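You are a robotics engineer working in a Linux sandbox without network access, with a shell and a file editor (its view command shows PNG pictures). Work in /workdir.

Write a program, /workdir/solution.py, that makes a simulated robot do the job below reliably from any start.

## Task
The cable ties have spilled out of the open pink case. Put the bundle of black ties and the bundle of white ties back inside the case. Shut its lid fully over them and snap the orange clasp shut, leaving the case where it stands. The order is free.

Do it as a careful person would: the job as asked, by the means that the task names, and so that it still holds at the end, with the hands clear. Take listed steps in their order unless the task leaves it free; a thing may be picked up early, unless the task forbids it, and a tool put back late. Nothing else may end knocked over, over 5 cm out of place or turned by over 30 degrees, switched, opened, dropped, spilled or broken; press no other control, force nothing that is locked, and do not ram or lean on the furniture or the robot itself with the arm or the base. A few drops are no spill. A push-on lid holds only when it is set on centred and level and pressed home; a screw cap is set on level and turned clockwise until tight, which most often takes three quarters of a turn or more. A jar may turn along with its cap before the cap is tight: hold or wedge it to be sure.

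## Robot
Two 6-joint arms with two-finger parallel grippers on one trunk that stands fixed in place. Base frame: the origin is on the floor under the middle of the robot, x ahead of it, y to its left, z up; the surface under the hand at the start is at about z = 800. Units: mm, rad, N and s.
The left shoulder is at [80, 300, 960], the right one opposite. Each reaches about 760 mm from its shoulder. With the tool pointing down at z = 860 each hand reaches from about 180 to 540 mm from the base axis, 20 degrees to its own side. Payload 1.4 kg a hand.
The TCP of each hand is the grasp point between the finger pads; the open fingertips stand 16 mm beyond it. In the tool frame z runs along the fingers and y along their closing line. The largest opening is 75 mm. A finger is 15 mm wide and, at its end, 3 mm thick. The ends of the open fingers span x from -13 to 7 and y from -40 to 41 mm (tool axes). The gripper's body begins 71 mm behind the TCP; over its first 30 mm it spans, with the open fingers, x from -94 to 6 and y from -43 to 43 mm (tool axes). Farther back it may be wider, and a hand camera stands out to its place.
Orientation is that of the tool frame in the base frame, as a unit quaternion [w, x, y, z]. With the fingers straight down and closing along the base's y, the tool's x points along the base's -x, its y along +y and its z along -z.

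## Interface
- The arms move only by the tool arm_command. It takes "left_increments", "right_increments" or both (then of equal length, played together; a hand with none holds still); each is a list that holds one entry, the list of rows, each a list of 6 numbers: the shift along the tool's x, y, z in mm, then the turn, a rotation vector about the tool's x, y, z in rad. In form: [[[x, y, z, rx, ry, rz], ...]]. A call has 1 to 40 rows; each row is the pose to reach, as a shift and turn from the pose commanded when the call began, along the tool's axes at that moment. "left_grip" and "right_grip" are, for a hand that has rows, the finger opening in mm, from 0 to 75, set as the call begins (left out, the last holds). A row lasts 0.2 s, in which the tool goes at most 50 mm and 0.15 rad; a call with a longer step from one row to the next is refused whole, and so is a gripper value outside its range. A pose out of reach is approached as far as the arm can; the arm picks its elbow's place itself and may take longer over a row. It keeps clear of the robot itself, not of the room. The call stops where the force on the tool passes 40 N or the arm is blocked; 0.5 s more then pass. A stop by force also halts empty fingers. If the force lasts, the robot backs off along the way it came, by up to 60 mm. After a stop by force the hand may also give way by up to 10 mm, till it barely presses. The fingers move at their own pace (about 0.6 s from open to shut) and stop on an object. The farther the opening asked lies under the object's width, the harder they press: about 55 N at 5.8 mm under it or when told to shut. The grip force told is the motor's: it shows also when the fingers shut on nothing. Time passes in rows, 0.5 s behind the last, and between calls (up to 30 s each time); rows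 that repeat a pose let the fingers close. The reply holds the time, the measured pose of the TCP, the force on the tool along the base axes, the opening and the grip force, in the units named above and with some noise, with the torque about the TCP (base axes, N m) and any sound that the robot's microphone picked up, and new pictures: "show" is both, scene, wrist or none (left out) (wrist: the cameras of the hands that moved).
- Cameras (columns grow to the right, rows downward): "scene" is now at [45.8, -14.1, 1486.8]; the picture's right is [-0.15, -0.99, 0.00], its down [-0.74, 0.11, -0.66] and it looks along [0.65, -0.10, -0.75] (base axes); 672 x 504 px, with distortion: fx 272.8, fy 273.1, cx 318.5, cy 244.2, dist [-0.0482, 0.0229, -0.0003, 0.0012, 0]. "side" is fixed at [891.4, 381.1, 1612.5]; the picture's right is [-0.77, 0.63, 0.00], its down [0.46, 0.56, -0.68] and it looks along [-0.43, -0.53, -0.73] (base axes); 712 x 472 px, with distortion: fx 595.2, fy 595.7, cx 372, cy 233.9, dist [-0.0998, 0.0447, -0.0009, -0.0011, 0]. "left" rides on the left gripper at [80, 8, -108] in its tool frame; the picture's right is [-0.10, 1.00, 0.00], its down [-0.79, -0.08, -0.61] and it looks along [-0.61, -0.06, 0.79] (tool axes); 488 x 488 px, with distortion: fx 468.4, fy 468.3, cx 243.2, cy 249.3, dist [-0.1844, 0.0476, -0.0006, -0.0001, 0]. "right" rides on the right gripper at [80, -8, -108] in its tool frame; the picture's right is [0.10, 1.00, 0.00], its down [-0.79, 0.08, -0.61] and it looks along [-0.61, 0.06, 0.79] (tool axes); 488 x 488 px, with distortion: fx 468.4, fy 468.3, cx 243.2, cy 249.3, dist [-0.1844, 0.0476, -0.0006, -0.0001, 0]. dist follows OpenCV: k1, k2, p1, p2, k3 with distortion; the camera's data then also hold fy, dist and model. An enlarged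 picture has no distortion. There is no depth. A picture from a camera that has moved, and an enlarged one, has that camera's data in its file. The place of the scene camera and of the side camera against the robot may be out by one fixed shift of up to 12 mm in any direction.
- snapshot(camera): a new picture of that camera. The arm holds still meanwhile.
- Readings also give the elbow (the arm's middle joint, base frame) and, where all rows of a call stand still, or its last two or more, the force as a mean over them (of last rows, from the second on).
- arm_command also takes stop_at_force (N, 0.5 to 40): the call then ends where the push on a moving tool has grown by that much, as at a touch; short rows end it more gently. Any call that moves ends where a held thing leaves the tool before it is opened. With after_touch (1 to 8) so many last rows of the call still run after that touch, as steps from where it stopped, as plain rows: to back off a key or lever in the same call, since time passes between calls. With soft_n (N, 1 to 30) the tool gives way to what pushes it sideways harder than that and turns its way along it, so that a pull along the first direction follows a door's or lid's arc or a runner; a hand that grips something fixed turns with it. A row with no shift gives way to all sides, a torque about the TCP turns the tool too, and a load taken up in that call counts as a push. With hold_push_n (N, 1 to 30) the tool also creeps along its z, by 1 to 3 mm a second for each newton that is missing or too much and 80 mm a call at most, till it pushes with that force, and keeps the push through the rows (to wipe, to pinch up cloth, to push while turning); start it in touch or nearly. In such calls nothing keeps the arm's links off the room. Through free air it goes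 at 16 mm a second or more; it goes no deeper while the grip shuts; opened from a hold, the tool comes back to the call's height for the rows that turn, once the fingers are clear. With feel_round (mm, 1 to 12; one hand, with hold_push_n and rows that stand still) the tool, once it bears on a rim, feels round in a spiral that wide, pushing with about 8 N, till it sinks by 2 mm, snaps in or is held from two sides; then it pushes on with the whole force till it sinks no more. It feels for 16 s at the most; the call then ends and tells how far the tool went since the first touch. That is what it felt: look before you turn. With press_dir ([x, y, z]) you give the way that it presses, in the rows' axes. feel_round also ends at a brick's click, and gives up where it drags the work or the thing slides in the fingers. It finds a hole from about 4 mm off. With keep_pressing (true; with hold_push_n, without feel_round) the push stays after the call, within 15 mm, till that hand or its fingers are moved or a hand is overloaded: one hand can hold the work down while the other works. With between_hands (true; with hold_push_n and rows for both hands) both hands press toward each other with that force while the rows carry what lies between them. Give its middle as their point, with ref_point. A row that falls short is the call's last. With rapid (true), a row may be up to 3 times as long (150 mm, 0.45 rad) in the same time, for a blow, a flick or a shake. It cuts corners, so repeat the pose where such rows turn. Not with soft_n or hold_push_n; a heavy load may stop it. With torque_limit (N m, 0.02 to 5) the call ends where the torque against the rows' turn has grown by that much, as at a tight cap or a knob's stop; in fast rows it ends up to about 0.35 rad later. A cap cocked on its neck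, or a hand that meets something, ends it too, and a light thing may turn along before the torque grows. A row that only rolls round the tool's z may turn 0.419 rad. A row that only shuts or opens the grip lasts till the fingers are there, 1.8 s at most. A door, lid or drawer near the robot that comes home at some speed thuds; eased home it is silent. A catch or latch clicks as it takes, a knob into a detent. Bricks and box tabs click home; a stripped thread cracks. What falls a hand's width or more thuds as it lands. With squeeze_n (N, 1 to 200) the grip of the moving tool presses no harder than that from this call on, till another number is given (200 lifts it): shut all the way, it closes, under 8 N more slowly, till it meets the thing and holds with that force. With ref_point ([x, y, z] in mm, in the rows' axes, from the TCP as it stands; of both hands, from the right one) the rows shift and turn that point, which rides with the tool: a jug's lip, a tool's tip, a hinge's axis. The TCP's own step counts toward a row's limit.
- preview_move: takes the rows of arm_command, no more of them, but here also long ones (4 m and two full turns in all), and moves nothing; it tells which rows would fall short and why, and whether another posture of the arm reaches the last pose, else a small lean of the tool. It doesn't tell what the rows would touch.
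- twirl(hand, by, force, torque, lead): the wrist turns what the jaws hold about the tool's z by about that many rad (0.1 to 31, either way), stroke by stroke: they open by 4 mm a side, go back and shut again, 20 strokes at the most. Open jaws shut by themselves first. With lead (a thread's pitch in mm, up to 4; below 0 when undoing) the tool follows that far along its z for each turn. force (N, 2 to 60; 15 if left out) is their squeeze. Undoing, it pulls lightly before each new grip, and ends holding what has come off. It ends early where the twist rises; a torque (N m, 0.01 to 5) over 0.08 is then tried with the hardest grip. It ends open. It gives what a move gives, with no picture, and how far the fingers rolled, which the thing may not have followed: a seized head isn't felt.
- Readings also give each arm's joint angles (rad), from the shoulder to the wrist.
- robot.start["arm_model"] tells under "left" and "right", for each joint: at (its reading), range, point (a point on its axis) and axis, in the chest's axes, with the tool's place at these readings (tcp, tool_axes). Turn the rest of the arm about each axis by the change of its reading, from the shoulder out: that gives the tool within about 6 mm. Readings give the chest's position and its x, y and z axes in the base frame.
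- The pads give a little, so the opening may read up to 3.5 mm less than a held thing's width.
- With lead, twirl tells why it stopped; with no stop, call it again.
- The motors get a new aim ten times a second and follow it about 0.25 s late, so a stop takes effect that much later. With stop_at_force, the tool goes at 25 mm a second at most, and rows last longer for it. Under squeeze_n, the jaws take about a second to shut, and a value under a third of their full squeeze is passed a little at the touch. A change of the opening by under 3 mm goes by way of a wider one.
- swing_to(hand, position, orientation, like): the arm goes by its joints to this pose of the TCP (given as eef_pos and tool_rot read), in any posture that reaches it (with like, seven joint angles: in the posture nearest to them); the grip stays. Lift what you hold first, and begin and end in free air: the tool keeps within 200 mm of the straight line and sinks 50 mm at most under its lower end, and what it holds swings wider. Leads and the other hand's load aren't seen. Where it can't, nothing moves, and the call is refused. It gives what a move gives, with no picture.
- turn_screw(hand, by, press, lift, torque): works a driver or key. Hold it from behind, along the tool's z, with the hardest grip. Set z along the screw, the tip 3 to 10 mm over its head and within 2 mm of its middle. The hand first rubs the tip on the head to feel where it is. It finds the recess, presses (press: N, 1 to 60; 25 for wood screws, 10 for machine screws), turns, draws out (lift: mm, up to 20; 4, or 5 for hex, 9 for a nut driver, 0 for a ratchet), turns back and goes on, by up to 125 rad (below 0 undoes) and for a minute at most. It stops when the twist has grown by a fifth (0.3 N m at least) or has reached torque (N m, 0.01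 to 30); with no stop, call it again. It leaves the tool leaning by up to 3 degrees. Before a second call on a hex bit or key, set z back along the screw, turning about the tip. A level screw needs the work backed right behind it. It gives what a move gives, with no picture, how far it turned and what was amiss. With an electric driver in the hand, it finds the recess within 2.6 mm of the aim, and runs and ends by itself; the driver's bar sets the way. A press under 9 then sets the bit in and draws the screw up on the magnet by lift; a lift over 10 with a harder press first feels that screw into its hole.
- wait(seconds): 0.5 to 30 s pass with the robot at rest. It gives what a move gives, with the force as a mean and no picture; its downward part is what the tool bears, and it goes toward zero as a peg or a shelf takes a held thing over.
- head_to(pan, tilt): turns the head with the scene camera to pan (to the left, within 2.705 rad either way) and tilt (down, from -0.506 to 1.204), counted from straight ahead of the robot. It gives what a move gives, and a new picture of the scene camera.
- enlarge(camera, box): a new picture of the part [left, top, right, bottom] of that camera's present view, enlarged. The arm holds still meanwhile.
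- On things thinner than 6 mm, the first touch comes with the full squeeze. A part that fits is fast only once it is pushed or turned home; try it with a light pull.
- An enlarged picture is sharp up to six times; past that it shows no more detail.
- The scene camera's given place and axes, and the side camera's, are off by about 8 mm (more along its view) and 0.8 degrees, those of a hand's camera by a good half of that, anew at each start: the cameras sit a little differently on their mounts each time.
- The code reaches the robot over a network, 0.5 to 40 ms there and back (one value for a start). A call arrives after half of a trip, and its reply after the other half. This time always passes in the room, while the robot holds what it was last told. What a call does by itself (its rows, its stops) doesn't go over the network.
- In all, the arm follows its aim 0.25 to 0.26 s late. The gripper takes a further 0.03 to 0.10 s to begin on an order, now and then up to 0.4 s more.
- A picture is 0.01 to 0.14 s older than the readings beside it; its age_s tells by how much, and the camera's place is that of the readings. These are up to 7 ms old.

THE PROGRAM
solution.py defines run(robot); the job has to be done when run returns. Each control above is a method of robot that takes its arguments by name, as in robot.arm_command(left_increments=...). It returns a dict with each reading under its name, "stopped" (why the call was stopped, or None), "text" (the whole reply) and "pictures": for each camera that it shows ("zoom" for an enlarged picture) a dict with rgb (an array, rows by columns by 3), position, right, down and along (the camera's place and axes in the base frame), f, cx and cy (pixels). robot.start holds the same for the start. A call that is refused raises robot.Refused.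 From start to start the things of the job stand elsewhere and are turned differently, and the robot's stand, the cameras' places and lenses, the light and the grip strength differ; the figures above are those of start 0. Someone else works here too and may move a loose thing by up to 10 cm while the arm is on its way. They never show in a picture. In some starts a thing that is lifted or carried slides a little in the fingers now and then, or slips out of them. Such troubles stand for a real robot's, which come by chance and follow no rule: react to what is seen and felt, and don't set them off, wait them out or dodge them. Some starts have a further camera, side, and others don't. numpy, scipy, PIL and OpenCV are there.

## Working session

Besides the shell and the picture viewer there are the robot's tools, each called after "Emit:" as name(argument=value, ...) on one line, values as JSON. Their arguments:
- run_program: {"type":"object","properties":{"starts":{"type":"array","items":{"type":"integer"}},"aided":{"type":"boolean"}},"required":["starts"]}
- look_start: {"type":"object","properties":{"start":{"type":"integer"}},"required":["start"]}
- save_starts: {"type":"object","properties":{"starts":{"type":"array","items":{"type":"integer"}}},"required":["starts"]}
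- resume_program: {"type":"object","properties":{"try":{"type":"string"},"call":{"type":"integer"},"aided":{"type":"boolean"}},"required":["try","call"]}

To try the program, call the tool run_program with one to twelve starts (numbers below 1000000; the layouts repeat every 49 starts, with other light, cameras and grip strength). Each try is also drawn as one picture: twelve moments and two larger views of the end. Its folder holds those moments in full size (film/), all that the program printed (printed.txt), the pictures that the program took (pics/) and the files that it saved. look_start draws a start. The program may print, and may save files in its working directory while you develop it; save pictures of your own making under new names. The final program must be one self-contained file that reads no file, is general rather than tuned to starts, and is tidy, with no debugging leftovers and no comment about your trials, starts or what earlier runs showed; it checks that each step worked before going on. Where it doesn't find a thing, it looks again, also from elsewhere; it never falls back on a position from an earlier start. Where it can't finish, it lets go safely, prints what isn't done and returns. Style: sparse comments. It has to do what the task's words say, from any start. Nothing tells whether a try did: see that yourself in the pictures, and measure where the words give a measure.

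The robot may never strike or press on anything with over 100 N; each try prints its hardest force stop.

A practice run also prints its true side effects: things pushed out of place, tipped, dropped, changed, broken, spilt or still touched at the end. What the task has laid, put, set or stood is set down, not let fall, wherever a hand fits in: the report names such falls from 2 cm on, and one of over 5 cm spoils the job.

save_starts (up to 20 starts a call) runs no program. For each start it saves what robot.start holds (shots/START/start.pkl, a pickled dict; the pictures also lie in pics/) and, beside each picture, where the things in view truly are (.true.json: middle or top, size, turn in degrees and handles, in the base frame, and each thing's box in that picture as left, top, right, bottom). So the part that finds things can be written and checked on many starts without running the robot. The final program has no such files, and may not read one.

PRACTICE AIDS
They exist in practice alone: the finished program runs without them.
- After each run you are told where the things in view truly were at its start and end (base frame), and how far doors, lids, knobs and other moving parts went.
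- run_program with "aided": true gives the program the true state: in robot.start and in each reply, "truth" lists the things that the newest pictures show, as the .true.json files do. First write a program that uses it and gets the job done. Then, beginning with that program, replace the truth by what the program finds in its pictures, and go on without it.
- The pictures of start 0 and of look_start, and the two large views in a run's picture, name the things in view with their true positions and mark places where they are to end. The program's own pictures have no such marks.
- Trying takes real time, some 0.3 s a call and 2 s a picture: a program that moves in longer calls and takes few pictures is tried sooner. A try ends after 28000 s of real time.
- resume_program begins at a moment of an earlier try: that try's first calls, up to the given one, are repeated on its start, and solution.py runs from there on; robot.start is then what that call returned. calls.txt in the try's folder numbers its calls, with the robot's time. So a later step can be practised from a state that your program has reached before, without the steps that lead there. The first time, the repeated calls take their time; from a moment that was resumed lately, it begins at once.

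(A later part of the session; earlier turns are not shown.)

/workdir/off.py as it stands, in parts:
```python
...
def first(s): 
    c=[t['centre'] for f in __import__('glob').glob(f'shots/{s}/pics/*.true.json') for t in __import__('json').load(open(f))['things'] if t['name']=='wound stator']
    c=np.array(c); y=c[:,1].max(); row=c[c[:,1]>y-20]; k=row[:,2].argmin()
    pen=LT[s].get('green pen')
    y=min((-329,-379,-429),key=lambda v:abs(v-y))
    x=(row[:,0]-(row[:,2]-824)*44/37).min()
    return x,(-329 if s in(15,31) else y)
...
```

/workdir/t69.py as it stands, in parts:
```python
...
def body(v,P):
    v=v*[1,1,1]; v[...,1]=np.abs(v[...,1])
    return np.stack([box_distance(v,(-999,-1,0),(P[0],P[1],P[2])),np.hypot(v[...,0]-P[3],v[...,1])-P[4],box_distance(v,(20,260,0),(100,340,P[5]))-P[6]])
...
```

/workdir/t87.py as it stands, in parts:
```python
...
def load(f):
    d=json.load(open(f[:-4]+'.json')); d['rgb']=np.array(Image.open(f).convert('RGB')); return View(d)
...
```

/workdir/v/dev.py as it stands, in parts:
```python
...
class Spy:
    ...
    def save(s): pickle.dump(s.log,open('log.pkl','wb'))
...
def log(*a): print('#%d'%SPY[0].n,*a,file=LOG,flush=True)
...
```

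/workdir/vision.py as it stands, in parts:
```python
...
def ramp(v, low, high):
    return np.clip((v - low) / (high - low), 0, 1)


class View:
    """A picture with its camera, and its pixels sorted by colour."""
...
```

```bash
cd /workdir && cat vision.py
```

```text
import copy
import cv2
import numpy as np
from kin import *


def solve(residual, sigma, scales=(None,), steps=6):
    """Gauss-Newton for offsets from zero with priors sigma; gives them and their covariance.
    Each scale narrows what counts as an inlier; without one, all residuals count and have a spread of 1."""
    sigma = np.asarray(sigma, float)
    x = np.zeros(len(sigma))
    nudges = np.diag(np.clip(sigma, 1e-3, 1.0) * 0.01)
    for scale in scales:
        for _ in range(steps):
            r = residual(x)
            J = np.stack([(residual(x + n) - r) / n.sum() if s else 0 * r for n, s in zip(nudges, sigma)], 1)
            w = 1 / (1 + (r / scale) ** 2) ** 2 / scale ** 2 if scale else np.ones(len(r))
            prior = np.maximum(sigma, 1e-6) ** -2
            cov = np.linalg.inv(J.T @ (J * w[:, None]) + np.diag(prior))
            step = -cov @ (J.T @ (w * r) + prior * x)
            x = x + step
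            if np.abs(J @ step).mean() < 0.03 * (scale or 1):
                break
    return x, cov


def search(spans, cost, first, enough=np.inf, seed=None, batch=400):
    """The cheapest point found in a box, by random trials that gather round the best ones.
    A result that is near enough but not below it is searched for again at more length."""
    rng = np.random.default_rng(0)
    low, high = np.array(spans, float).T
    for count, rounds, shrink in ((first, 5, 0.65), (4000, 14, 0.85)):
        x = rng.uniform(low, high, (count, len(low)))
        if seed is not None:
            x[0] = seed
        c = cost(x)
        for k in range(rounds):
            best = np.argsort(c)[:max(4, int(0.12 * batch * shrink ** (1.6 * k)))]
            step = rng.normal(size=(batch, len(low))) * (rng.random((batch, len(low))) < 0.5) * 0.15 * shrink ** k
            trial = np.clip(x[rng.choice(best, batch)] + step * (high - low), low, high)
            x, c = np.r_[x[best], trial], np.r_[c[best], cost(trial)]
        seed = x[c.argmin()]
        if not enough < c.min() < enough + 100:
            break
    return seed, c.min()


def sample(image, uv):
    uv = uv.astype(np.float32)
    return cv2.remap(image.astype(np.float32), uv[..., 0], uv[..., 1], cv2.INTER_LINEAR)


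def ramp(v, low, high):
    return np.clip((v - low) / (high - low), 0, 1)


class View:
    """A picture with its camera, and its pixels sorted by colour."""

    def __init__(self, pic):
        self.rgb = cv2.GaussianBlur(pic['rgb'].astype(np.float32), (0, 0), 0.7)
        self.size = np.array(self.rgb.shape[1::-1])
        self.p = np.array(pic['position'], float)
        self.R = Rot.from_matrix(np.array([pic['right'], pic['down'], pic['along']], float).T).as_matrix()
        self.K = np.array([[pic['f'], 0, pic['cx']], [0, pic.get('fy', pic['f']), pic['cy']], [0, 0, 1]])
        self.dist = np.array(pic.get('dist', np.zeros(5)), float)
        self.hidden = np.zeros(self.rgb.shape[:2], bool)
        r, g, b = np.moveaxis(self.rgb, -1, 0)
        total = r + g + b + 15
        self.blueness, self.redness, self.yellowness = (b - r) / total, (r - g) / total, (g - b) / total
        self.blue = (self.blueness > 0.125) & (b > g)
        # Pink and orange turn pale where the red is overexposed.
        glare, yellow = r > 248, self.yellowness > 0.42 * self.redness
        self.orange = (self.blueness < -0.06) & (self.redness > 0.03) & yellow & (r > 50) | glare & (g > b + 45)
        self.warm = (self.redness > 0.06) & (self.blueness < -0.02) & (r > 50) | glare & (r > g + 10) & ~yellow | self.orange
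        self.pink = self.warm & (self.yellowness < 0.04)
        self.light = total / (np.median(total[self.blue]) if self.blue.sum() > 500 else 330)

    def moved(self, turn, shift):
        other = copy.copy(self)
        other.R, other.p = turn @ self.R, self.p + shift
        return other

    def flat(self, uv):
        uv = np.asarray(uv, float).reshape(-1, 1, 2)
        if not len(uv):
            return np.zeros((0, 2))
        return cv2.undistortPointsIter(uv, self.K, self.dist, None, None, (3, 20, 1e-8)).reshape(-1, 2)

    def pixels(self, points):
        c = (np.asarray(points, float) - self.p) @ self.R
        n = c[..., :2] / np.maximum(c[..., 2:], 1.0)
        r2 = np.minimum(dot(n, n), 1.0 if self.dist[0] < -0.12 else 4.0)[..., None]
        k1, k2, p1, p2, k3 = self.dist
        n = n * (1 + r2 * (k1 + r2 * (k2 + r2 * k3)) + 2 * (n @ [p2, p1])[..., None]) + r2 * [p2, p1]
        return np.clip(n * self.K[[0, 1], [0, 1]] + self.K[:2, 2], -9000, 9000)

    def on_plane(self, uv, z):
        n = self.flat(uv)
        rays = np.c_[n, np.ones(len(n))] @ self.R.T
        return self.p + rays * ((z - self.p[2]) / np.minimum(rays[:, 2:], -0.05))

    def covered(self, solids, grow=1):
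        mask = np.zeros(self.hidden.shape, np.uint8)
        for v in solids:
            cv2.fillConvexPoly(mask, cv2.convexHull(self.pixels(v).astype(np.int32)), 1)
        return cv2.dilate(mask, np.ones((grow, grow), np.uint8)) > 0

    def hide(self, solids, grow=9):
        self.hidden = self.hidden | self.covered(solids, grow)

    def aligned(self, solids, reach=130):
        """This view, turned so that the solids cover as much pink and as little table as they can."""
        evidence = (self.pink.astype(np.float32) - self.blue) * ~self.hidden
        scores = cv2.matchTemplate(np.pad(evidence, reach), self.covered(solids).astype(np.float32), cv2.TM_CCORR)
        right, down = (np.array(cv2.minMaxLoc(scores)[3]) - reach) / self.K[0, 0]
        return self.moved(rot(self.R @ [down, -right, 0]), 0)


def outline(view, inside, outside, channel):
    """Sub-pixel points where the one mask borders on the other."""
    mask = cv2.morphologyEx(inside.astype(np.uint8), cv2.MORPH_OPEN, np.ones((3, 3), np.uint8))
    rings = [c[:, 0] for c in cv2.findContours(mask, cv2.RETR_LIST, cv2.CHAIN_APPROX_NONE)[0] if len(c) > 60]
    if not rings:
        return np.zeros((0, 2))
    uv = np.concatenate(rings)
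    uv = uv[::max(2, len(uv) // 900)]
    soft = cv2.GaussianBlur(mask.astype(np.float32), (0, 0), 1.5)
    normal = -unit(np.stack([cv2.Sobel(soft, -1, *d)[uv[:, 1], uv[:, 0]] for d in ((1, 0), (0, 1))], -1))
    t = np.arange(-4, 4.1, 0.5)
    across = uv[:, None] + normal[:, None] * t[:, None]
    good = (sample(outside, across)[:, -2:].min(1) > 0.5) & (sample(mask, across)[:, 0] > 0.5)
    good &= ~view.hidden[uv[:, 1], uv[:, 0]]
    drop = np.maximum(-np.diff(sample(channel, across), axis=1), 0) ** 2
    offset = drop @ (t[1:] - 0.25) / (drop.sum(1) + 1e-6)
    return view.flat((uv + normal * offset[:, None])[good])


def outside_by(solids, R, t, points):
    """Signed distance of picture points from the joint silhouette of convex solids."""
    best = np.full(len(points), np.inf)
    for v in solids:
        c = v @ R.T + t
        n = c[:, :2] / np.maximum(c[:, 2:], 5)
        hull = n[cv2.convexHull((n * 1000).astype(np.float32), returnPoints=False)[:, 0]]
        edge = np.roll(hull, -1, 0) - hull
        normal = unit(edge[:, ::-1] * [1, -1])
        best = np.minimum(best, (points @ normal.T - dot(hull, normal)).max(1))
    return best


def block(xs, ys, zs):
    return np.array([(x, y, z) for x in xs for y in ys for z in zs], float)


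def slab(half_x, half_y, zs, radius, bevels):
    a = np.linspace(0, np.pi / 2, 4)
    layers = ((zs[0], bevels[0]), (zs[0] + bevels[0], 0), (zs[1] - bevels[1], 0), (zs[1], bevels[1]))
    return np.concatenate([np.c_[sx * (half_x - radius + (radius - inset) * np.cos(a)),
                                 sy * (half_y - radius + (radius - inset) * np.sin(a)), z + 0 * a]
                           for z, inset in layers for sx in (-1, 1) for sy in (-1, 1)])


class Case:
    """The case's own frame: origin on the table under its middle, x toward the clasp, y toward the lid's hinge."""
    HINGE = np.array([0.0, 58.0, 36.0])
    PIVOT = np.array([98.0, 0.0, 16.0])
    LID_OPEN, CLASP_OPEN = np.radians([110, 70])
    BODY = [slab(95, 55, (0, 36), 12, (4.7, 1.3)), block((-64, -36), (56, 60), (34, 38)),
            block((36, 64), (56, 60), (34, 38))]
    LID = [slab(96.5, 56.5, (36.4, 44.6), 3.4, (1.7, 1.7)), block((-17.5, 17.5), (-68.5, -50), (38.6, 43.4)),
           block((90, 103.6), (-14.8, 14.8), (37.4, 42.1))]
    CLASP = [block((96, 100), (-16, 16), (14, 18)), block((98, 108), (-12.7, 12.7), (18.8, 19.6)),
             block((105.5, 107.8), (-12.6, 12.6), (19.6, 47)), block((98.4, 111.6), (-12.7, 12.7), (43.6, 47))]

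    def __init__(self, xy, yaw, lid=LID_OPEN, clasp=CLASP_OPEN):
        self.p, self.yaw, self.lid, self.clasp = np.array([xy[0], xy[1], TABLE]), yaw, lid, clasp
        self.R = rot([0, 0, yaw])

    def changed(self, x):
        return Case(self.p[:2] + x[:2], self.yaw + x[2], self.lid + x[3], self.clasp + x[4])

    def world(self, v):
        return np.asarray(v, float) @ self.R.T + self.p

    def local(self, v):
        return (v - self.p) @ self.R

    def covers(self, v):
        return (np.abs(self.local(v)[..., :2]) < [95, 54]).all(-1)

    def on_lid(self, v, angle=None):
        turn = rot([-(self.lid if angle is None else angle), 0, 0])
        return self.world((np.asarray(v, float) - self.HINGE) @ turn.T + self.HINGE)

    def on_clasp(self, v, angle=None):
        turn = rot(np.multiply.outer(self.clasp if angle is None else angle, [0, 1, 0]))
        return self.world((turn @ (np.asarray(v, float) - self.PIVOT)[..., None])[..., 0] + self.PIVOT)

    def pink(self):
        return [self.world(v) for v in self.BODY] + [self.on_lid(v) for v in self.LID]

    def orange(self):
        return [self.on_clasp(v) for v in self.CLASP]


class Fit:
    """The case's outline fitted to a picture. camera: how far its turn and place may be off; loose: likewise the
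    case's place, turn, lid and clasp. Holds the corrected view and case, and how much outline (mm) agrees."""

    def __init__(self, view, case, camera, loose, scales=(12, 4, 1.2)):
        r, g, b = np.moveaxis(view.rgb, -1, 0)
        rim = outline(view, view.warm, view.blue, r - b)
        seam = outline(view, view.orange, ~view.orange & ~view.blue, g - b)
        distance = np.linalg.norm(case.p - view.p)

        def residual(x):
            seen, c = view.moved(rot(x[:3]), x[3:6]), case.changed(x[6:])
            R, t = seen.R.T, -seen.R.T @ seen.p
            clasp = outside_by(c.orange(), R, t, np.r_[rim, seam])
            return distance * np.r_[np.minimum(outside_by(c.pink(), R, t, rim), clasp[:len(rim)]), clasp[len(rim):]]

        near = np.abs(residual(np.zeros(11))) < 6 * scales[0]
        rim, seam = rim[near[:len(rim)]], seam[near[len(rim):]]
        self.view, self.case, self.length, self.share = view, case, 0, 0.0
        if len(rim) >= 30:
            sigma = [camera[0]] * 3 + [camera[1]] * 3 + [loose[0], *loose]
            x, cov = solve(residual, sigma, scales)
            others = [x[10], *np.linspace(0, Case.CLASP_OPEN, 15) - case.clasp]
            best = others[np.argmin([np.minimum(np.abs(residual(np.r_[x[:10], a])), 3).sum() for a in others])]
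            if abs(best - x[10]) > 0.1:
                case = case.changed([0, 0, 0, 0, best])
                x, cov = solve(residual, sigma, scales)
            miss = np.abs(residual(x))[:len(rim)]
            self.view, self.case, self.cov = view.moved(rot(x[:3]), x[3:6]), case.changed(x[6:]), cov
            self.length = 4 * len(np.unique(np.floor(rim[miss < 1.5] * distance / 4), axis=0))
            self.share = (miss < 1.5).sum() / max(1, (miss < 25).sum())
        self.good = self.length > 170 and self.share > 0.55


def guess_cases(view, lids):
    """Rough poses of the case, best first, from the largest pink patch."""
    pink = cv2.morphologyEx((view.pink & (view.light > 0.45)).astype(np.uint8), cv2.MORPH_OPEN, np.ones((5, 5), np.uint8))
    count, labels, stats, _ = cv2.connectedComponentsWithStats(cv2.dilate(pink, np.ones((11, 11), np.uint8)))
    if count < 2:
        return []
    patch = (labels == 1 + np.argmax(stats[1:, 4])) & (pink > 0)
    middle = view.on_plane(np.argwhere(patch).mean(0)[::-1], TABLE + 40)[0]
    clasp = cv2.morphologyEx(view.orange.astype(np.uint8), cv2.MORPH_OPEN, np.ones((3, 3), np.uint8)) > 0
    found = []
    for lid in lids:
        for yaw in np.radians(np.arange(0, 360, 10)):
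            case = Case(middle, yaw, lid)
            for _ in range(2):
                mask = view.covered(case.pink())
                if mask.any():
                    shift = middle - view.on_plane(np.argwhere(mask).mean(0)[::-1], TABLE + 40)[0]
                    case = Case(case.p + shift, yaw, lid)
            mask = view.covered(case.pink())
            reach = view.covered([case.world(block((90, 135), (-25, 25), (0, 45)))])
            found.append(((mask & patch).sum() / (mask | patch).sum() + 0.05 * ((reach & clasp).sum() > 15), case))
    return [c for score, c in sorted(found, key=lambda f: -f[0]) if score > 0.4]


FINGER_RIM = np.array([(7.7, 6.5, -5), (7.7, 2.7, 16), (7.7, 0, 16), (-3, 0, 16), (-21, 0, -4)])


def fingertips(view, tcp, R, gap):
    """Where the two fingertips show in a hand camera's picture; None if they do not stand out."""
    grad = np.stack([cv2.Sobel(view.rgb, -1, 1, 0), cv2.Sobel(view.rgb, -1, 0, 1)], -1) / 8
    shifts = np.stack(np.meshgrid(np.arange(-45, 46.0), np.arange(-45, 46.0)), -1)
    found = []
    for side in (-1, 1):
        corners = view.pixels(tcp + ((FINGER_RIM + [0, gap / 2, 0]) * [1, side, 1]) @ R.T)
        score, count = 0, 0
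        for a, b in zip(corners, corners[1:]):
            normal = unit((b - a)[::-1] * [1, -1])
            strength = np.tanh(np.linalg.norm(grad @ normal, axis=-1) / 25)
            strength -= 0.5 * np.tanh(np.linalg.norm(grad @ unit(b - a), axis=-1) / 25)
            for uv in np.linspace(a, b, int(np.linalg.norm(b - a) / 2) + 3)[1:-1]:
                score, count = score + sample(strength, shifts + uv), count + 1
        fine = cv2.resize(score / count, None, fx=5, fy=5, interpolation=cv2.INTER_CUBIC)
        if fine.max() < 0.3:
            return None
        found.append(corners[2] + (np.array(np.unravel_index(fine.argmax(), fine.shape))[::-1] - 2) / 5 - 45)
    return view.flat(found)


class Bundle:
    HALF = 69.5

    def __init__(self, p, yaw, pitch=0.0, score=1.0):
        self.p, self.yaw, self.pitch, self.score = np.array(p, float), yaw, pitch, score
        self.R = turn(2, yaw) @ turn(1, pitch)

    def points(self):
        return self.p + np.outer(np.linspace(-self.HALF, self.HALF, 7), self.R[:, 0])


def resting(case, x):
    """Middles and pitches of bundles that lie over (x, y, yaw): on the table, in the case or on its rim."""
    s = np.linspace(-Bundle.HALF, Bundle.HALF, 20)
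    line = np.c_[x[:, :2], 0 * x[:, 0]][:, None] + s[:, None] * turn(2, x[:, 2])[:, None, :, 0]
    inside = case.covers(line)
    crossing = np.diff(inside, axis=1)
    rim = np.pad(crossing, ((0, 0), (1, 0))) & (s > 0) | np.pad(crossing, ((0, 0), (0, 1))) & (s < 0)
    ground = np.where(rim, 42, 6 + 3 * inside)
    slopes = (ground[:, None, 10:] - ground[:, :10, None]) / (s[10:] - s[:10, None])
    heights = (ground[:, :10, None] - slopes * s[:10, None]).reshape(len(x), -1)
    slope = slopes.reshape(len(x), -1)[np.arange(len(x)), heights.argmax(1)]
    return np.c_[x[:, :2], TABLE + heights.max(1)], -np.arctan(slope)


def bundle_weights(s, t, flare=7.5):
    """For places along and across a bundle: how much each counts as the bundle, and as the strip on either side."""
    out = np.maximum(np.abs(t) - (5.0 + flare * np.abs(s) / Bundle.HALF), np.abs(s) - Bundle.HALF)
    ring = ramp(out, 1, 5) * ramp(out, 14, 10)
    return [(w / w.sum()).astype(np.float32) for w in (ramp(out, 1, -1), ring * (t > 0), ring * (t < 0))]


def find_bundle(view, case, colour, centre, radius, allowed=None):
    """The best match for a bundle of that colour, with bare table or the case round it, within radius of centre."""
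    opening = view.covered([case.world(block((-92, 92), (-52, 52), (36,)))])
    like = ramp(view.redness, -0.13, -0.08) * ramp(view.yellowness, 0.2, 0.1) * ramp(view.blueness, 0.19, 0.11)
    if colour == 'black':
        like *= ramp(view.redness, 0.16, 0.105) * ramp(view.light, 0.85, 0.6)
    else:
        like *= ramp(view.redness, 0.075, 0.045) * ramp(view.light + 0.2 * opening, 0.85, 1.15)
    bare = np.maximum(ramp(view.blueness, 0.09, 0.14), view.warm | opening) * (1 - like)
    blur = 1.3 * view.K[0, 0] / np.linalg.norm(np.r_[centre[:2], TABLE] - view.p)
    evidence = cv2.GaussianBlur((2 * np.dstack([like, bare, bare]) - 1) * ~view.hidden[..., None], (0, 0), blur)

    def score(ties, left, right):
        return 0.5 * ties + 0.4 * np.minimum(left, right) + 0.1 * np.maximum(left, right)

    def square(half):
        return np.meshgrid(*[3.0 * np.arange(-(half // 3), half // 3 + 1)] * 2)

    x, y = square(radius + 90)
    grid = np.stack([x + centre[0], y + centre[1], 0 * x + TABLE + 7], -1)
    tops, grid = cv2.split(sample(evidence, view.pixels(grid))), grid[30:-30, 30:-30]
    (x, y), yaws = square(90), np.radians(np.arange(0, 180, 6))
    scores = np.array([score(*[cv2.matchTemplate(top, w, cv2.TM_CCORR) for top, w in zip(tops, bundle_weights(
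        x * np.cos(yaw) + y * np.sin(yaw), y * np.cos(yaw) - x * np.sin(yaw)))]) for yaw in yaws])
    if allowed:
        scores[:, ~allowed(grid)] = -1
    k, i, j = np.unravel_index(scores.argmax(), scores.shape)
    rough = np.r_[grid[i, j, :2], yaws[k]]
    spots = block(np.arange(-82, 83, 4), np.arange(-24, 25, 3), (0,))

    def refined(flare, rise):
        weights = np.transpose(bundle_weights(*spots.T[:2], flare))

        def cost(x):
            p, pitch = resting(case, x)
            axes = turn(2, x[:, 2]) @ turn(1, pitch)
            seen = sample(evidence, view.pixels(p[:, None] + rise * UP + spots @ axes.swapaxes(1, 2)))
            return (0.03 + 0.05 * rise) * (p[:, 2] > TABLE + 12) - score(*(seen * weights).sum(1).T)

        x, c = search(rough[:, None] + np.outer([30, 30, 0.3], [-1, 1]), cost, 1500, seed=rough)
        p, pitch = resting(case, x[None])
        return Bundle(p[0], x[2], pitch[0], -c)

    flat = refined(7.5, 0)
    on_edge = refined(2, 7) if 0.3 < flat.score < 0.75 else flat
    return on_edge if on_edge.score > flat.score + 0.05 else flat
```

```bash
cd /workdir && python3 -c "
from PIL import Image
fs=['009_right','017_right','025_right','028_right','036_right','005_zoom']
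im=Image.new('RGB',(488*3,488*2))
for i,f in enumerate(fs):
    a=Image.open(f'runs/055_start209/pics/{f}.png').convert('RGB'); a.thumbnail((488,488)); im.paste(a,(488*(i%3),488*(i//3)))
im.save('v/m209.png')"
```

```text
(no output)
```

View /workdir/v/m209.png

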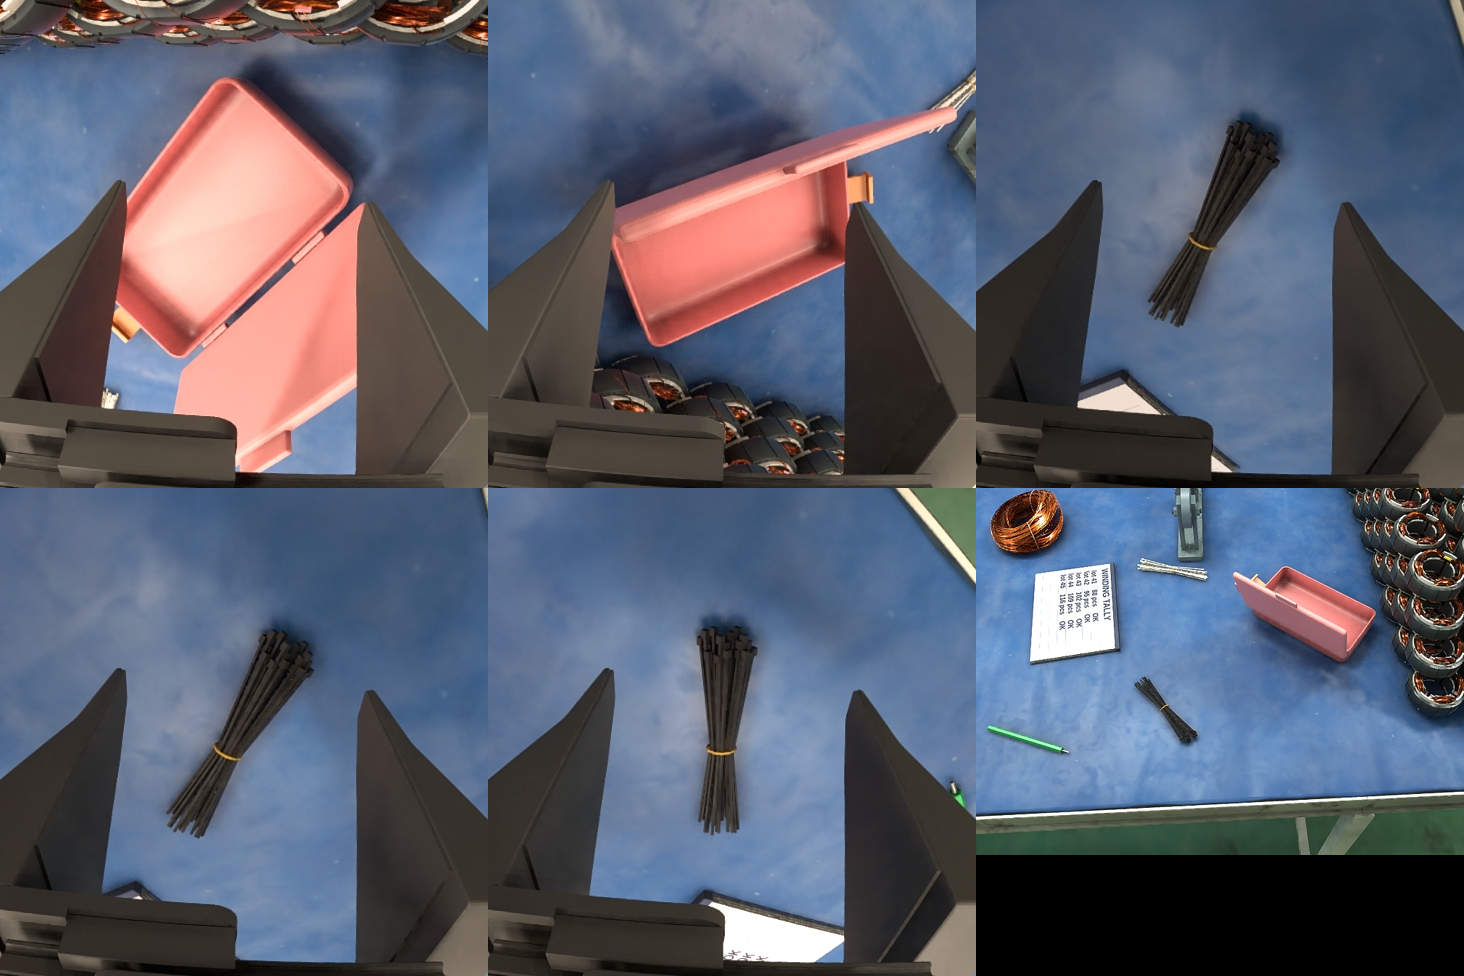

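```bash
cd /workdir && cat > t110.py <<'E'
import json,numpy as np,cv2
from PIL import Image
from vision import *
def pic(f):
    d=json.load(open(f[:-4]+'.json')); d['rgb']=np.array(Image.open(f).convert('RGB')); return d
out=[]
for f in ['000_right','009_right','017_right','025_right','036_right']:
    v=View(pic(f'runs/055_start209/pics/{f}.png'))
    like = ramp(v.redness, -0.13, -0.08) * ramp(v.yellowness, 0.2, 0.1) * ramp(v.blueness, 0.19, 0.11)
    like *= ramp(v.redness, 0.16, 0.105) * ramp(v.light, 0.85, 0.6)
    bare = np.maximum(ramp(v.blueness, 0.09, 0.14), v.warm) * (1 - like)
    a=np.dstack([v.pink*255,v.orange*255,v.blue*255]).astype(np.uint8)
    b=np.dstack([like*255,0*like,bare*255]).astype(np.uint8)
    out.append(np.vstack([a,b]))
    fin=v.rgb[330:400,400:450].reshape(-1,3).mean(0); body=v.rgb[440:480,80:200].reshape(-1,3).mean(0)
    print(f,'finger',fin.round(),'body',body.round(),'blueness pct',np.percentile(v.blueness[:180],[5,25,50,75,95]).round(3),'blue med',np.median(v.rgb[v.blue],0))
Image.fromarray(np.hstack(out)).resize((1525,610)).save('v/m209b.png')
E
python3 t110.py; cat world.py
```

```text
000_right finger [57. 51. 44.] body [82. 75. 65.] blueness pct [-0.342  0.053  0.102  0.154  0.223] blue med [ 80.58919 104.15873 136.75238]
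009_right finger [89. 77. 67.] body [80. 71. 61.] blueness pct [-0.309 -0.076  0.111  0.159  0.197] blue med [ 90.07699 115.52589 151.57983]
017_right finger [49. 42. 37.] body [70. 64. 55.] blueness pct [-0.114  0.089  0.14   0.169  0.192] blue med [ 78.80566 104.17033 138.8924 ]
025_right finger [51. 46. 42.] body [43. 38. 33.] blueness pct [0.086 0.133 0.16  0.188 0.214] blue med [ 75.59841   94.310974 123.13851 ]
036_right finger [43. 41. 41.] body [50. 46. 39.] blueness pct [-0.026  0.147  0.173  0.191  0.216] blue med [ 90.34148 112.94243 149.02846]
import copy
import cv2
import numpy as np
from scipy import ndimage
from scipy.spatial.distance import cdist
from vision import *

# Balls (x, y, z, radius) in tool axes; a finger's y counts outward from its pad.
FINGER_BALLS = np.array([(x, r, z, r) for z, r, xs in (
    (14.5, 1.5, (-2, 6)), (7, 2.5, (-8, -1, 5)), (-3, 3.5, (-16, -6, 4)), (-15, 4.5, (-25, -11, 3)),
    (-30, 6, (-38, -18, 2)), (-48, 8, (-58, -30, 0)), (-63, 9, (-85, -58, -30, -2))) for x in xs])
BODY_BALLS = np.array([(x, y, -86, 17) for x in (-80, -44, -8) for y in (-28, 0, 28)]
                      + [(-44, 0, z, 34) for z in (-115, -140, -166)] + [(20, 0, -112, 9), (50, 0, -112, 9)])
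FINGERS = 2 * len(FINGER_BALLS)
COARSE = np.r_[0:FINGERS:5, FINGERS:FINGERS + len(BODY_BALLS) + 6]
# The robot itself keeps its arms this much farther apart at the wrist, the links and the elbow.
BULK = np.r_[np.zeros(len(COARSE) - 9), 25, 0, 0, 0, 28, 23, 16, 16, 40]
# The left half of the robot's beam, mast and shoulder mount.
TRUNK = [((-200, -1, 0), (178, 420, 890)), ((-35, -1, 0), (35, 35, 1600)), ((10, 230, 0), (120, 370, 1000))]


def hand_balls(side, gap):
    fingers = [(FINGER_BALLS + [0, gap / 2, 0, 0]) * [1, s, 1, 1] for s in (-1, 1)]
    return np.concatenate([*fingers, BODY_BALLS, [(85, 8 if side == 'left' else -8, -113, 16)]])


def arm_balls(arm, q, gap, held=None):
    """Middles and radii of balls that cover the hand, the arm's links and what is held, with a margin."""
    p, R, joints = arm.model.forward(q)
    hand = hand_balls(arm.side, gap)
    links = np.array([(0, 0.5, 0.5), (0, 1, 0), (0.25, 0.75, 0), (0.5, 0.5, 0), (1, 0, 0)]) @ joints
    middles = [p[..., None, :] + hand[:, :3] @ R.swapaxes(-1, -2), links]
    radii = [hand[:, 3] + 0.04 * (16 - hand[:, 2]), [48] * 5]
    if held is not None:
        middles.append(p[..., None, :] + held @ R.swapaxes(-1, -2))
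        radii.append([4] * held.shape[-2])
    return np.concatenate(middles, -2), np.concatenate(radii)


def bulk(arm, balls, radii):
    """The fewer, larger balls that keep one arm away from the other."""
    upper = arm.model.base + np.array([[0.4], [0.7]]) * (balls[..., COARSE[-1:], :] - arm.model.base)
    return np.concatenate([balls[..., COARSE, :], upper], -2), np.r_[radii[COARSE] + BULK, 73, 78]


def swept(arm, qs, gap):
    middles, sizes = bulk(arm, *arm_balls(arm, np.atleast_2d(qs), gap))
    return middles.reshape(-1, 3), np.tile(sizes, len(middles))


def box_distance(v, low, high):
    d = np.maximum(np.subtract(low, v), v - high)
    return np.sqrt((np.maximum(d, 0) ** 2).sum(-1)) + np.minimum(d.max(-1), 0)


def disc(radius):
    return cv2.getStructuringElement(cv2.MORPH_ELLIPSE, (2 * radius + 1,) * 2)


class Room:
    """Distances to whatever else stands on the table, bounded by its outline in a picture from above."""
    CELL, CORNER, SHAPE = 7.0, np.array([140.0, -700.0, TABLE]), (120, 200, 56)

    def __init__(self, view):
        ground = self.CORNER + self.CELL * np.moveaxis(np.indices((*self.SHAPE[:2], 1)), 0, -1)[:, :, 0]
        levels = self.CELL * np.arange(self.SHAPE[2])

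        def below(mask, z=0):
            return (sample(mask, view.pixels(ground + z * UP)) > 0.5).astype(np.uint8)

        def opened(mask, radius):
            return cv2.morphologyEx(mask, cv2.MORPH_OPEN, disc(radius))

        blue = opened(below(view.blue), 2)
        table = np.maximum.accumulate(cv2.fillConvexPoly(blue, cv2.convexHull(cv2.findNonZero(blue)), 1), axis=0)
        taken = below(~view.blue & ~view.hidden) & cv2.dilate(cv2.erode(table, disc(1)), np.ones((1, 61), np.uint8))
        pale = cv2.morphologyEx(below(~view.blue & ~view.warm & (view.light > 1.2)), cv2.MORPH_CLOSE, disc(2))
        solid = opened(taken & ~cv2.dilate(opened(pale, 4), disc(3)), 1)
        # The foot of a large thing lies in shadow and mirrors the table's blue.
        dim = ~view.blue | (view.light < 0.55)
        foot = cv2.dilate(solid & cv2.dilate(opened(solid, 8), disc(12)), disc(4))
        solid |= foot & below(dim & ~view.hidden, levels[2])
        for ring in cv2.findContours(solid, cv2.RETR_EXTERNAL, cv2.CHAIN_APPROX_SIMPLE)[0]:
            solid |= cv2.fillConvexPoly(np.zeros_like(solid), cv2.convexHull(ring), 1) & below(view.hidden)
        depth = self.CELL * cv2.distanceTransform(solid, cv2.DIST_L2, 5)
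        cap = np.minimum(5 * cv2.dilate(depth, disc(6)), 165 + np.maximum(depth - 60, 0))
        self.height = 12.0 * taken
        columns = view.pixels(ground[solid > 0][:, None] + levels[:, None] * UP)
        hull = (sample(cv2.morphologyEx(dim.astype(np.uint8), cv2.MORPH_CLOSE, disc(3)), columns) > 0.5) | (levels < 14)
        self.height[solid > 0] = np.minimum(cap[solid > 0], self.CELL * np.logical_and.accumulate(hull, 1).sum(1))
        self.build(depth)

    def build(self, depth):
        levels = self.CELL * np.arange(self.SHAPE[2])
        empty = levels >= self.height[..., None]
        self.field = self.CELL * (ndimage.distance_transform_edt(empty) - 0.5)
        self.field[~empty] = -np.minimum(depth[..., None], self.height[..., None] - levels)[~empty]

    def distance(self, v):
        cells = np.moveaxis((v - self.CORNER) / self.CELL, -1, 0)
        return ndimage.map_coordinates(self.field, cells, order=1, mode='nearest')


def case_distances(case, v, lid=None, clasp=None):
    """Distances from the case's body, its lid and its clasp; the angles may be arrays."""
    v = case.local(v)
    body = np.maximum(box_distance(v, (-95, -55, 0), (95, 55, 36)), -box_distance(v, (-92, -52, -99), (92, 52, 999)))

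    def undo(centre, i, angle):
        d, c, s = v - centre, np.cos(angle), np.sin(angle)
        turned = d.copy()
        turned[..., i], turned[..., 2] = c * d[..., i] - s * d[..., 2], s * d[..., i] + c * d[..., 2]
        return turned + centre

    on_lid = undo(Case.HINGE, 1, case.lid if lid is None else lid)
    on_clasp = undo(Case.PIVOT, 0, case.clasp if clasp is None else clasp)
    return (body, np.min([box_distance(on_lid, b.min(0), b.max(0)) for b in Case.LID], 0),
            np.min([box_distance(on_clasp, b.min(0), b.max(0)) for b in Case.CLASP[2:]], 0))


class World:
    """bundles: the loose ones; packed: those in the case, in its frame; other: the arm that stands in the way."""

    def __init__(self, room, case):
        self.room, self.case, self.bundles, self.packed, self.other = room, case, {}, {}, None

    def knows(self, colour):
        return colour in self.bundles or colour in self.packed

    def note(self, colour, bundle):
        self.bundles.pop(colour, None)
        self.packed.pop(colour, None)
        if self.case.covers(bundle.p) and bundle.p[2] < TABLE + 12:
            self.packed[colour] = Bundle(self.case.local(bundle.p), bundle.yaw - self.case.yaw)
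        else:
            self.bundles[colour] = bundle

    def beside(self, arm, p, R):
        """This world with that arm standing in it at all those poses."""
        world = copy.copy(self)
        world.other = swept(arm, arm.model.inverse(p, R)[0], 0)
        return world

    def clearance(self, v):
        return np.min([self.room.distance(v), *case_distances(self.case, v)], 0)

    def from_other(self, v):
        middles, sizes = self.other
        return (cdist(v.reshape(-1, 3), middles) - sizes).min(1).reshape(v.shape[:-1])

    def crowding(self, arm, q, gap, held=None, touch='', skip=None, **angles):
        """By how many mm the arm comes too near anything. held: points that ride with the tool; touch: the parts of
        the case that the fingers may meet; skip: the bundle that does not count."""
        held = arm.held if held is None else held
        balls, radii = arm_balls(arm, q, gap, held)
        finger = np.arange(len(radii)) < FINGERS
        carried = np.arange(len(radii)) >= len(radii) - (0 if held is None else held.shape[-2])
        near = np.minimum(self.room.distance(balls), balls[..., 2] - TABLE + 12 * (finger | carried))
        close = balls[..., 0] < 260
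        near[close] = np.min([near[close], *[box_distance(np.abs(balls[close]), *box) for box in TRUNK]], 0)
        body, lid, clasp = case_distances(self.case, balls, **angles)
        # A touch on the open lid's top tips the case over.
        for name, d in (('body', body), ('lid', lid - 7 * ~(finger | carried)), ('clasp', clasp)):
            near = np.minimum(near, d + 12 * finger * (name in touch))
        packed = {colour: Bundle(self.case.world(b.p), b.yaw + self.case.yaw) for colour, b in self.packed.items()}
        for colour, b in {**self.bundles, **packed}.items():
            if colour != skip:
                near = np.minimum(near, box_distance((balls - b.p) @ b.R, (-70, -13, -6), (70, 13, 6)) + 4 - 6 * carried)
        if self.other is None:
            return (radii - near).max(-1)
        middles, sizes = bulk(arm, balls, radii)
        return np.maximum((radii - near).max(-1), (sizes + 26 - self.from_other(middles)).max(-1))

    def shortfall(self, arm, p, R, gap, **options):
        """For each path of poses, the worst lack of clearance or reach in mm; below zero there is room to spare."""
        q, room = arm.model.inverse(p, R)
        lack = -200 * room.min(-1)
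        near = lack < 60
        options = {k: v[near] if isinstance(v, np.ndarray) and len(v) == len(near) else v for k, v in options.items()}
        lack[~near] += 60
        crowded = self.crowding(arm, q[near], gap, **options).max(-1)
        lack[near] = np.maximum(lack[near], 0) + np.maximum(crowded, np.minimum(lack[near], 0))
        return lack


def strain(lack):
    return 0.4 * np.maximum(lack + 8, 0) + 3 * np.maximum(lack, 0)
```

View /workdir/v/m209b.png

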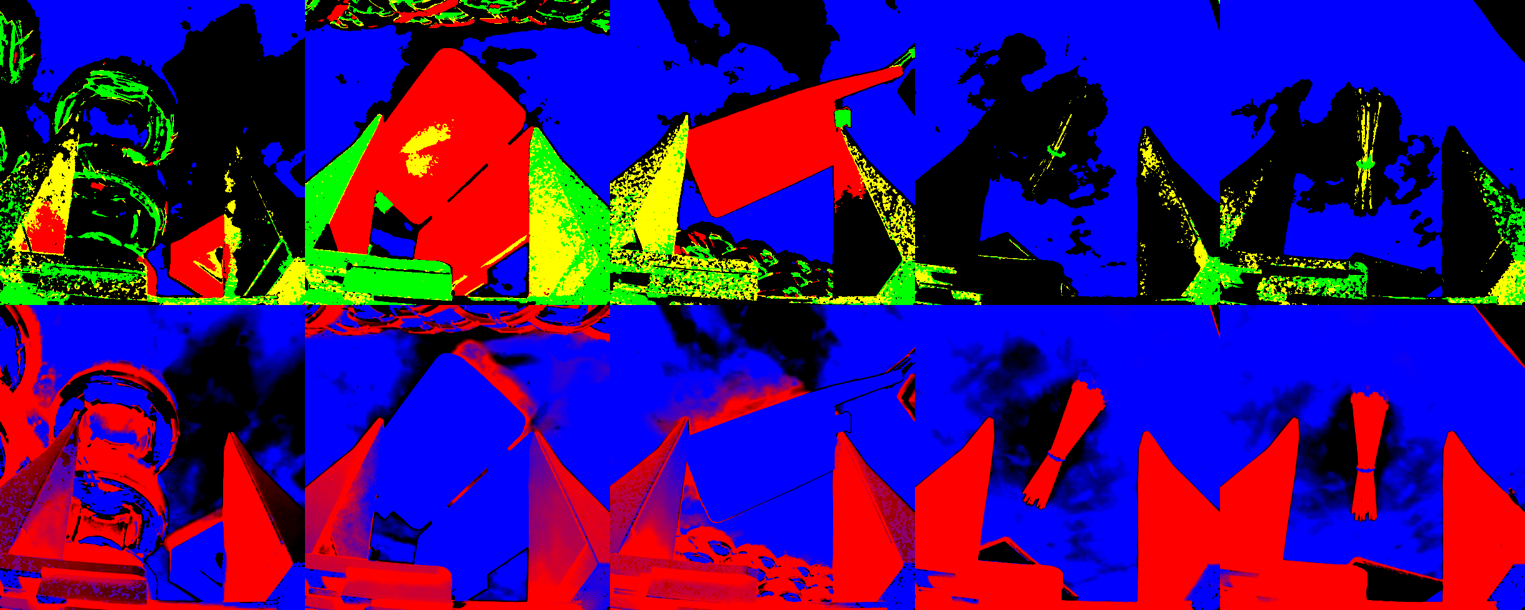

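```bash
cd /workdir && cat > t111.py <<'E'
import json,glob,numpy as np,cv2,os
from PIL import Image
np.set_printoptions(suppress=True,linewidth=200,precision=3)
rows=[]
runs=sorted(glob.glob('runs/04[5-9]_*')+glob.glob('runs/05*_*'))
for r in runs:
    for side in('left','right'):
        fs=sorted(glob.glob(f'{r}/pics/*_{side}.png'))
        vals=[];blue=[]
        for f in fs[:14]:
            a=np.array(Image.open(f).convert('RGB')).astype(float)
            reg=a[440:480,80:200] if side=='right' else a[440:480,80:200]
            m=reg.reshape(-1,3).mean(0); vals.append([m[0]/m[1],m[2]/m[1],m[1]])
            t=a.sum(-1)+15; bl=(a[...,2]-a[...,0])/t; k=(bl>0.05)&(a[...,2]>a[...,1])
            if k.sum()>5000:
                mm=np.median(a[k],0); blue.append([mm[0]/mm[1],mm[2]/mm[1],mm[1]])
        vals=np.array(vals); blue=np.array(blue)
        rows.append((r[5:],side,len(vals),*vals[0],*np.median(vals,0),*vals.std(0)[:2],*np.median(blue,0)))
A=np.array([r[2:] for r in rows])
print('n first(r/g b/g g) med(r/g b/g g) sd(r/g b/g) blue(r/g b/g g)')
print(np.percentile(A,[0,2,10,50,90,98,100],axis=0))
o=np.argsort(A[:,4]-A[:,5])
for i in list(o[:6])+list(o[-8:]): print(rows[i][0],rows[i][1],A[i])
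for s in('left','right'): print(s,np.median(A[[r[1]==s for r in rows]],0))
print(np.corrcoef(np.log(A[:,[1,2,4,5,9,10]]).T))
E
python3 t111.py; ls shots | wc -l; python3 -c "
from PIL import Image
im=Image.new('RGB',(488*3,488))
for i,f in enumerate(['runs/055_start209/pics/000_left.png','runs/055_start209/pics/000_right.png','runs/055_start200/pics/000_left.png']): im.paste(Image.open(f),(488*i,0))
im.save('v/m.png')"; cat t83.py | head -40
```

```text
72
import pickle,glob,sys,importlib.util,numpy as np
np.set_printoptions(suppress=True,precision=2)
spec=importlib.util.spec_from_file_location('v',sys.argv[1]); M=importlib.util.module_from_spec(spec); spec.loader.exec_module(M)
E=[]
for f in sorted(glob.glob('runs/03[3-8]_start*/log.pkl')+glob.glob('runs/04[23]_start*/log.pkl')):
    L=pickle.load(open(f,'rb')); T={}; sight=None
    for n,(name,kw,o) in enumerate(L):
        for t in o.get('truth',[]): T[t['name']]=t
        if name!='enlarge' or 'orange case clasp' not in T: continue
        lid,cl=T['pink case lid']['now'],T['orange case clasp']['now']
        case=M.Case(T['pink case']['centre'],np.radians(T['pink case']['yaw']),np.radians(lid),np.radians(cl))
        if sight and lid>100: continue
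        raw=M.View(o['pictures']['zoom'])
        if not sight:
            fit=M.Fit(raw,case,(0.012,9),(30,0.3,0.2,0.3),(15,5,1.2)); sight=fit.view.R@raw.R.T,fit.view.p-raw.p; off=fit.case.p-case.p
        else: fit=M.Fit(raw.moved(*sight),case.changed([*off[:2],0,0,0]),(0,0),(20,0.1,0.15,0.3),(15,5,1.2))
        e=[np.degrees(fit.case.lid)-lid,np.degrees(fit.case.clasp)-cl,np.linalg.norm(fit.case.p-case.p-off),fit.length,fit.share,lid,cl]; E.append(e)
        if abs(e[0])>2 and lid<1 or abs(e[1])>(3 if cl<3 else 8) or fit.share<0.85: print(f[5:-8],n,np.round(e,2))
E=np.array(E); np.set_printoptions(suppress=True,precision=2)
print(len(E)); print(np.percentile(E[E[:,6]<3][:,:5],[0,5,50,95,100],axis=0)); print(np.percentile(E[E[:,6]>3][:,:5],[0,5,50,95,100],axis=0))Traceback (most recent call last):
  File "/workdir/t111.py", line 18, in <module>
    rows.append((r[5:],side,len(vals),*vals[0],*np.median(vals,0),*vals.std(0)[:2],*np.median(blue,0)))
                                       ~~~~^^^
IndexError: index 0 is out of bounds for axis 0 with size 0
```

View /workdir/v/m.png

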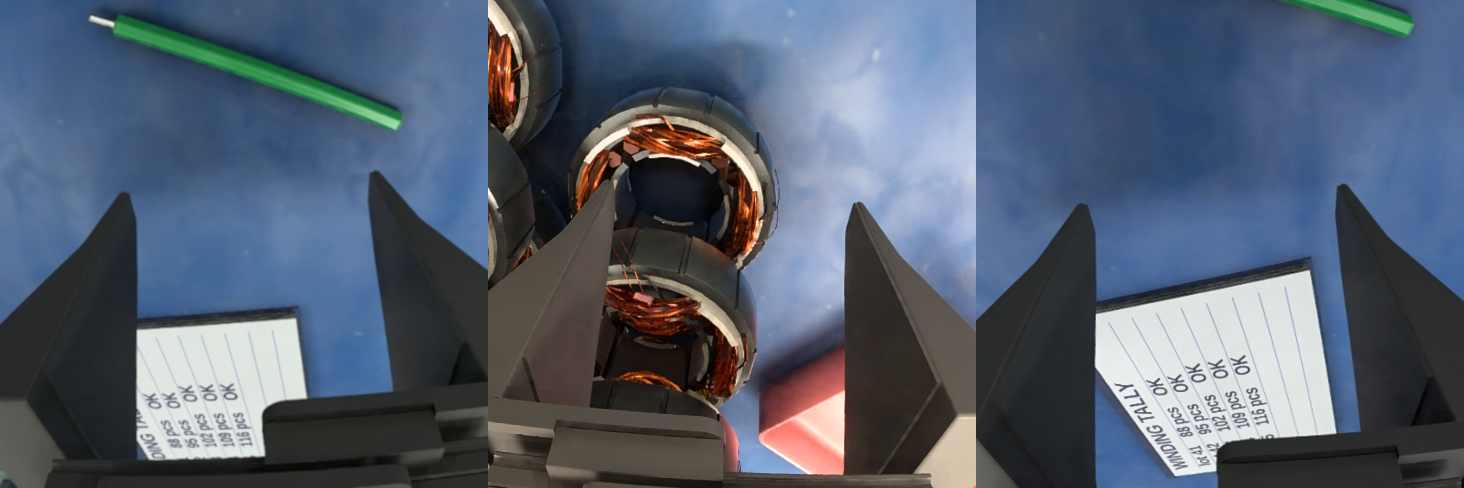

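```bash
cd /workdir && cat > t111.py <<'E'
import json,glob,numpy as np,cv2,os,pickle
from PIL import Image
np.set_printoptions(suppress=True,linewidth=200,precision=3)
rows=[]
runs=sorted(glob.glob('runs/04[5-9]_*')+glob.glob('runs/05*_*'))
for r in runs:
    for side in('left','right'):
        fs=sorted(glob.glob(f'{r}/pics/*_{side}.png'))
        if len(fs)<3: continue
        vals=[];blue=[]
        for f in fs[:14]:
            a=np.array(Image.open(f).convert('RGB')).astype(float)
            reg=a[455:485,70:200] if side=='right' else a[455:485,290:420]
            m=reg.reshape(-1,3).mean(0); vals.append([m[0]/m[1],m[2]/m[1],m[1]])
            t=a.sum(-1)+15; bl=(a[...,2]-a[...,0])/t; k=(bl>0.05)&(a[...,2]>a[...,1])
            if k.sum()>5000:
                mm=np.median(a[k],0); blue.append([mm[0]/mm[1],mm[2]/mm[1],mm[1]])
        vals=np.array(vals); blue=np.array(blue)
        rows.append((r[5:],side,len(vals),*vals[0],*np.median(vals,0),*vals.std(0)[:2],*np.median(blue,0)))
A=np.array([r[2:] for r in rows]); print(len(A))
print('n first(r/g b/g g) med(r/g b/g g) sd(r/g b/g) blue(r/g b/g g)')
print(np.percentile(A,[0,2,10,50,90,98,100],axis=0))
o=np.argsort(A[:,4]-A[:,5])
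for i in list(o[:6])+list(o[-8:]): print(rows[i][0],rows[i][1],A[i])
for s in('left','right'): print(s,np.median(A[[r[1]==s for r in rows]],0))
print(np.corrcoef(np.log(A[:,[1,2,4,5,9,10]]).T))
E
python3 t111.py
```

```text
126
n first(r/g b/g g) med(r/g b/g g) sd(r/g b/g) blue(r/g b/g g)
[[  3.      0.778   0.867  33.149   0.778   0.866  25.098   0.      0.      0.621   1.296  73.   ]
 [  3.      0.896   0.898  35.171   0.901   0.918  32.93    0.002   0.002   0.625   1.397  76.25 ]
 [  3.      0.918   0.933  38.9     0.925   0.941  37.464   0.003   0.006   0.646   1.42   84.   ]
 [  9.5     0.968   0.974  52.915   0.974   0.988  48.455   0.011   0.016   0.69    1.486  95.5  ]
 [ 14.      1.008   1.047  69.146   1.015   1.049  65.572   0.071   0.086   0.722   1.579 113.5  ]
 [ 14.      1.053   1.082  98.837   1.038   1.087  78.095   0.11    0.138   0.755   1.602 126.75 ]
 [ 14.      1.096   1.312 112.139   1.113   1.312  98.446   0.276   0.203   0.817   1.613 129.   ]]
055_start203 left [  5.      0.778   1.312 101.701   0.778   1.312  98.446   0.276   0.203   0.656   1.512  86.   ]
055_start203 right [14.     0.866  1.038 50.27   0.855  1.079 30.796  0.095  0.08   0.644  1.549 73.   ]
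055_start204 right [13.     0.896  1.089 67.683  0.896  1.097 40.771  0.07   0.108  0.667  1.556 89.   ]
048_start106 right [13.     0.909  1.072 55.025  0.907  1.073 40.35   0.052  0.019  0.659  1.575 93.   ]
049_start106 right [14.     0.909  1.072 55.025  0.909  1.072 42.503  0.047  0.018  0.658  1.596 92.   ]
055_start204 left [ 5.     0.921  1.074 44.566  0.926  1.071 46.562  0.003  0.008  0.642  1.6   76.   ]
048_start107 left [ 3.     1.018  0.919 34.664  1.026  0.937 56.882  0.004  0.009  0.722  1.432 95.   ]
052_start1003 right [13.     1.003  0.906 56.656  1.005  0.912 45.697  0.009  0.014  0.703  1.411 82.   ]
053_start1001 right [14.     1.026  0.916 60.382  1.037  0.944 25.098  0.049  0.113  0.755  1.42  89.5  ]
055_start201 left [  7.      1.003   0.909  47.883   1.009   0.915  48.57    0.033   0.06    0.704   1.42  112.   ]
054_start1001 right [14.     1.026  0.916 60.382  1.036  0.94  34.347  0.049  0.063  0.755  1.425 98.5  ]
047_start91 left [  4.      1.019   0.888  41.342   1.02    0.922  61.601   0.006   0.015   0.722   1.41  102.   ]
052_start1001 right [ 14.      1.026   0.916  60.382   1.036   0.931  41.016   0.039   0.017   0.746   1.43  102.   ]
055_start209 right [ 14.      1.096   0.867  68.528   1.113   0.866  42.901   0.008   0.007   0.817   1.296 113.   ]
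left [ 6.     0.969  0.977 45.163  0.974  0.987 52.549  0.005  0.011  0.679  1.511 94.   ]
right [13.     0.963  0.973 57.927  0.973  0.989 43.317  0.022  0.023  0.701  1.461 98.5  ]
[[ 1.    -0.802  0.881 -0.755  0.694 -0.608]
 [-0.802  1.    -0.74   0.911 -0.594  0.715]
 [ 0.881 -0.74   1.    -0.801  0.759 -0.649]
 [-0.755  0.911 -0.801  1.    -0.583  0.742]
 [ 0.694 -0.594  0.759 -0.583  1.    -0.828]
 [-0.608  0.715 -0.649  0.742 -0.828  1.   ]]
```

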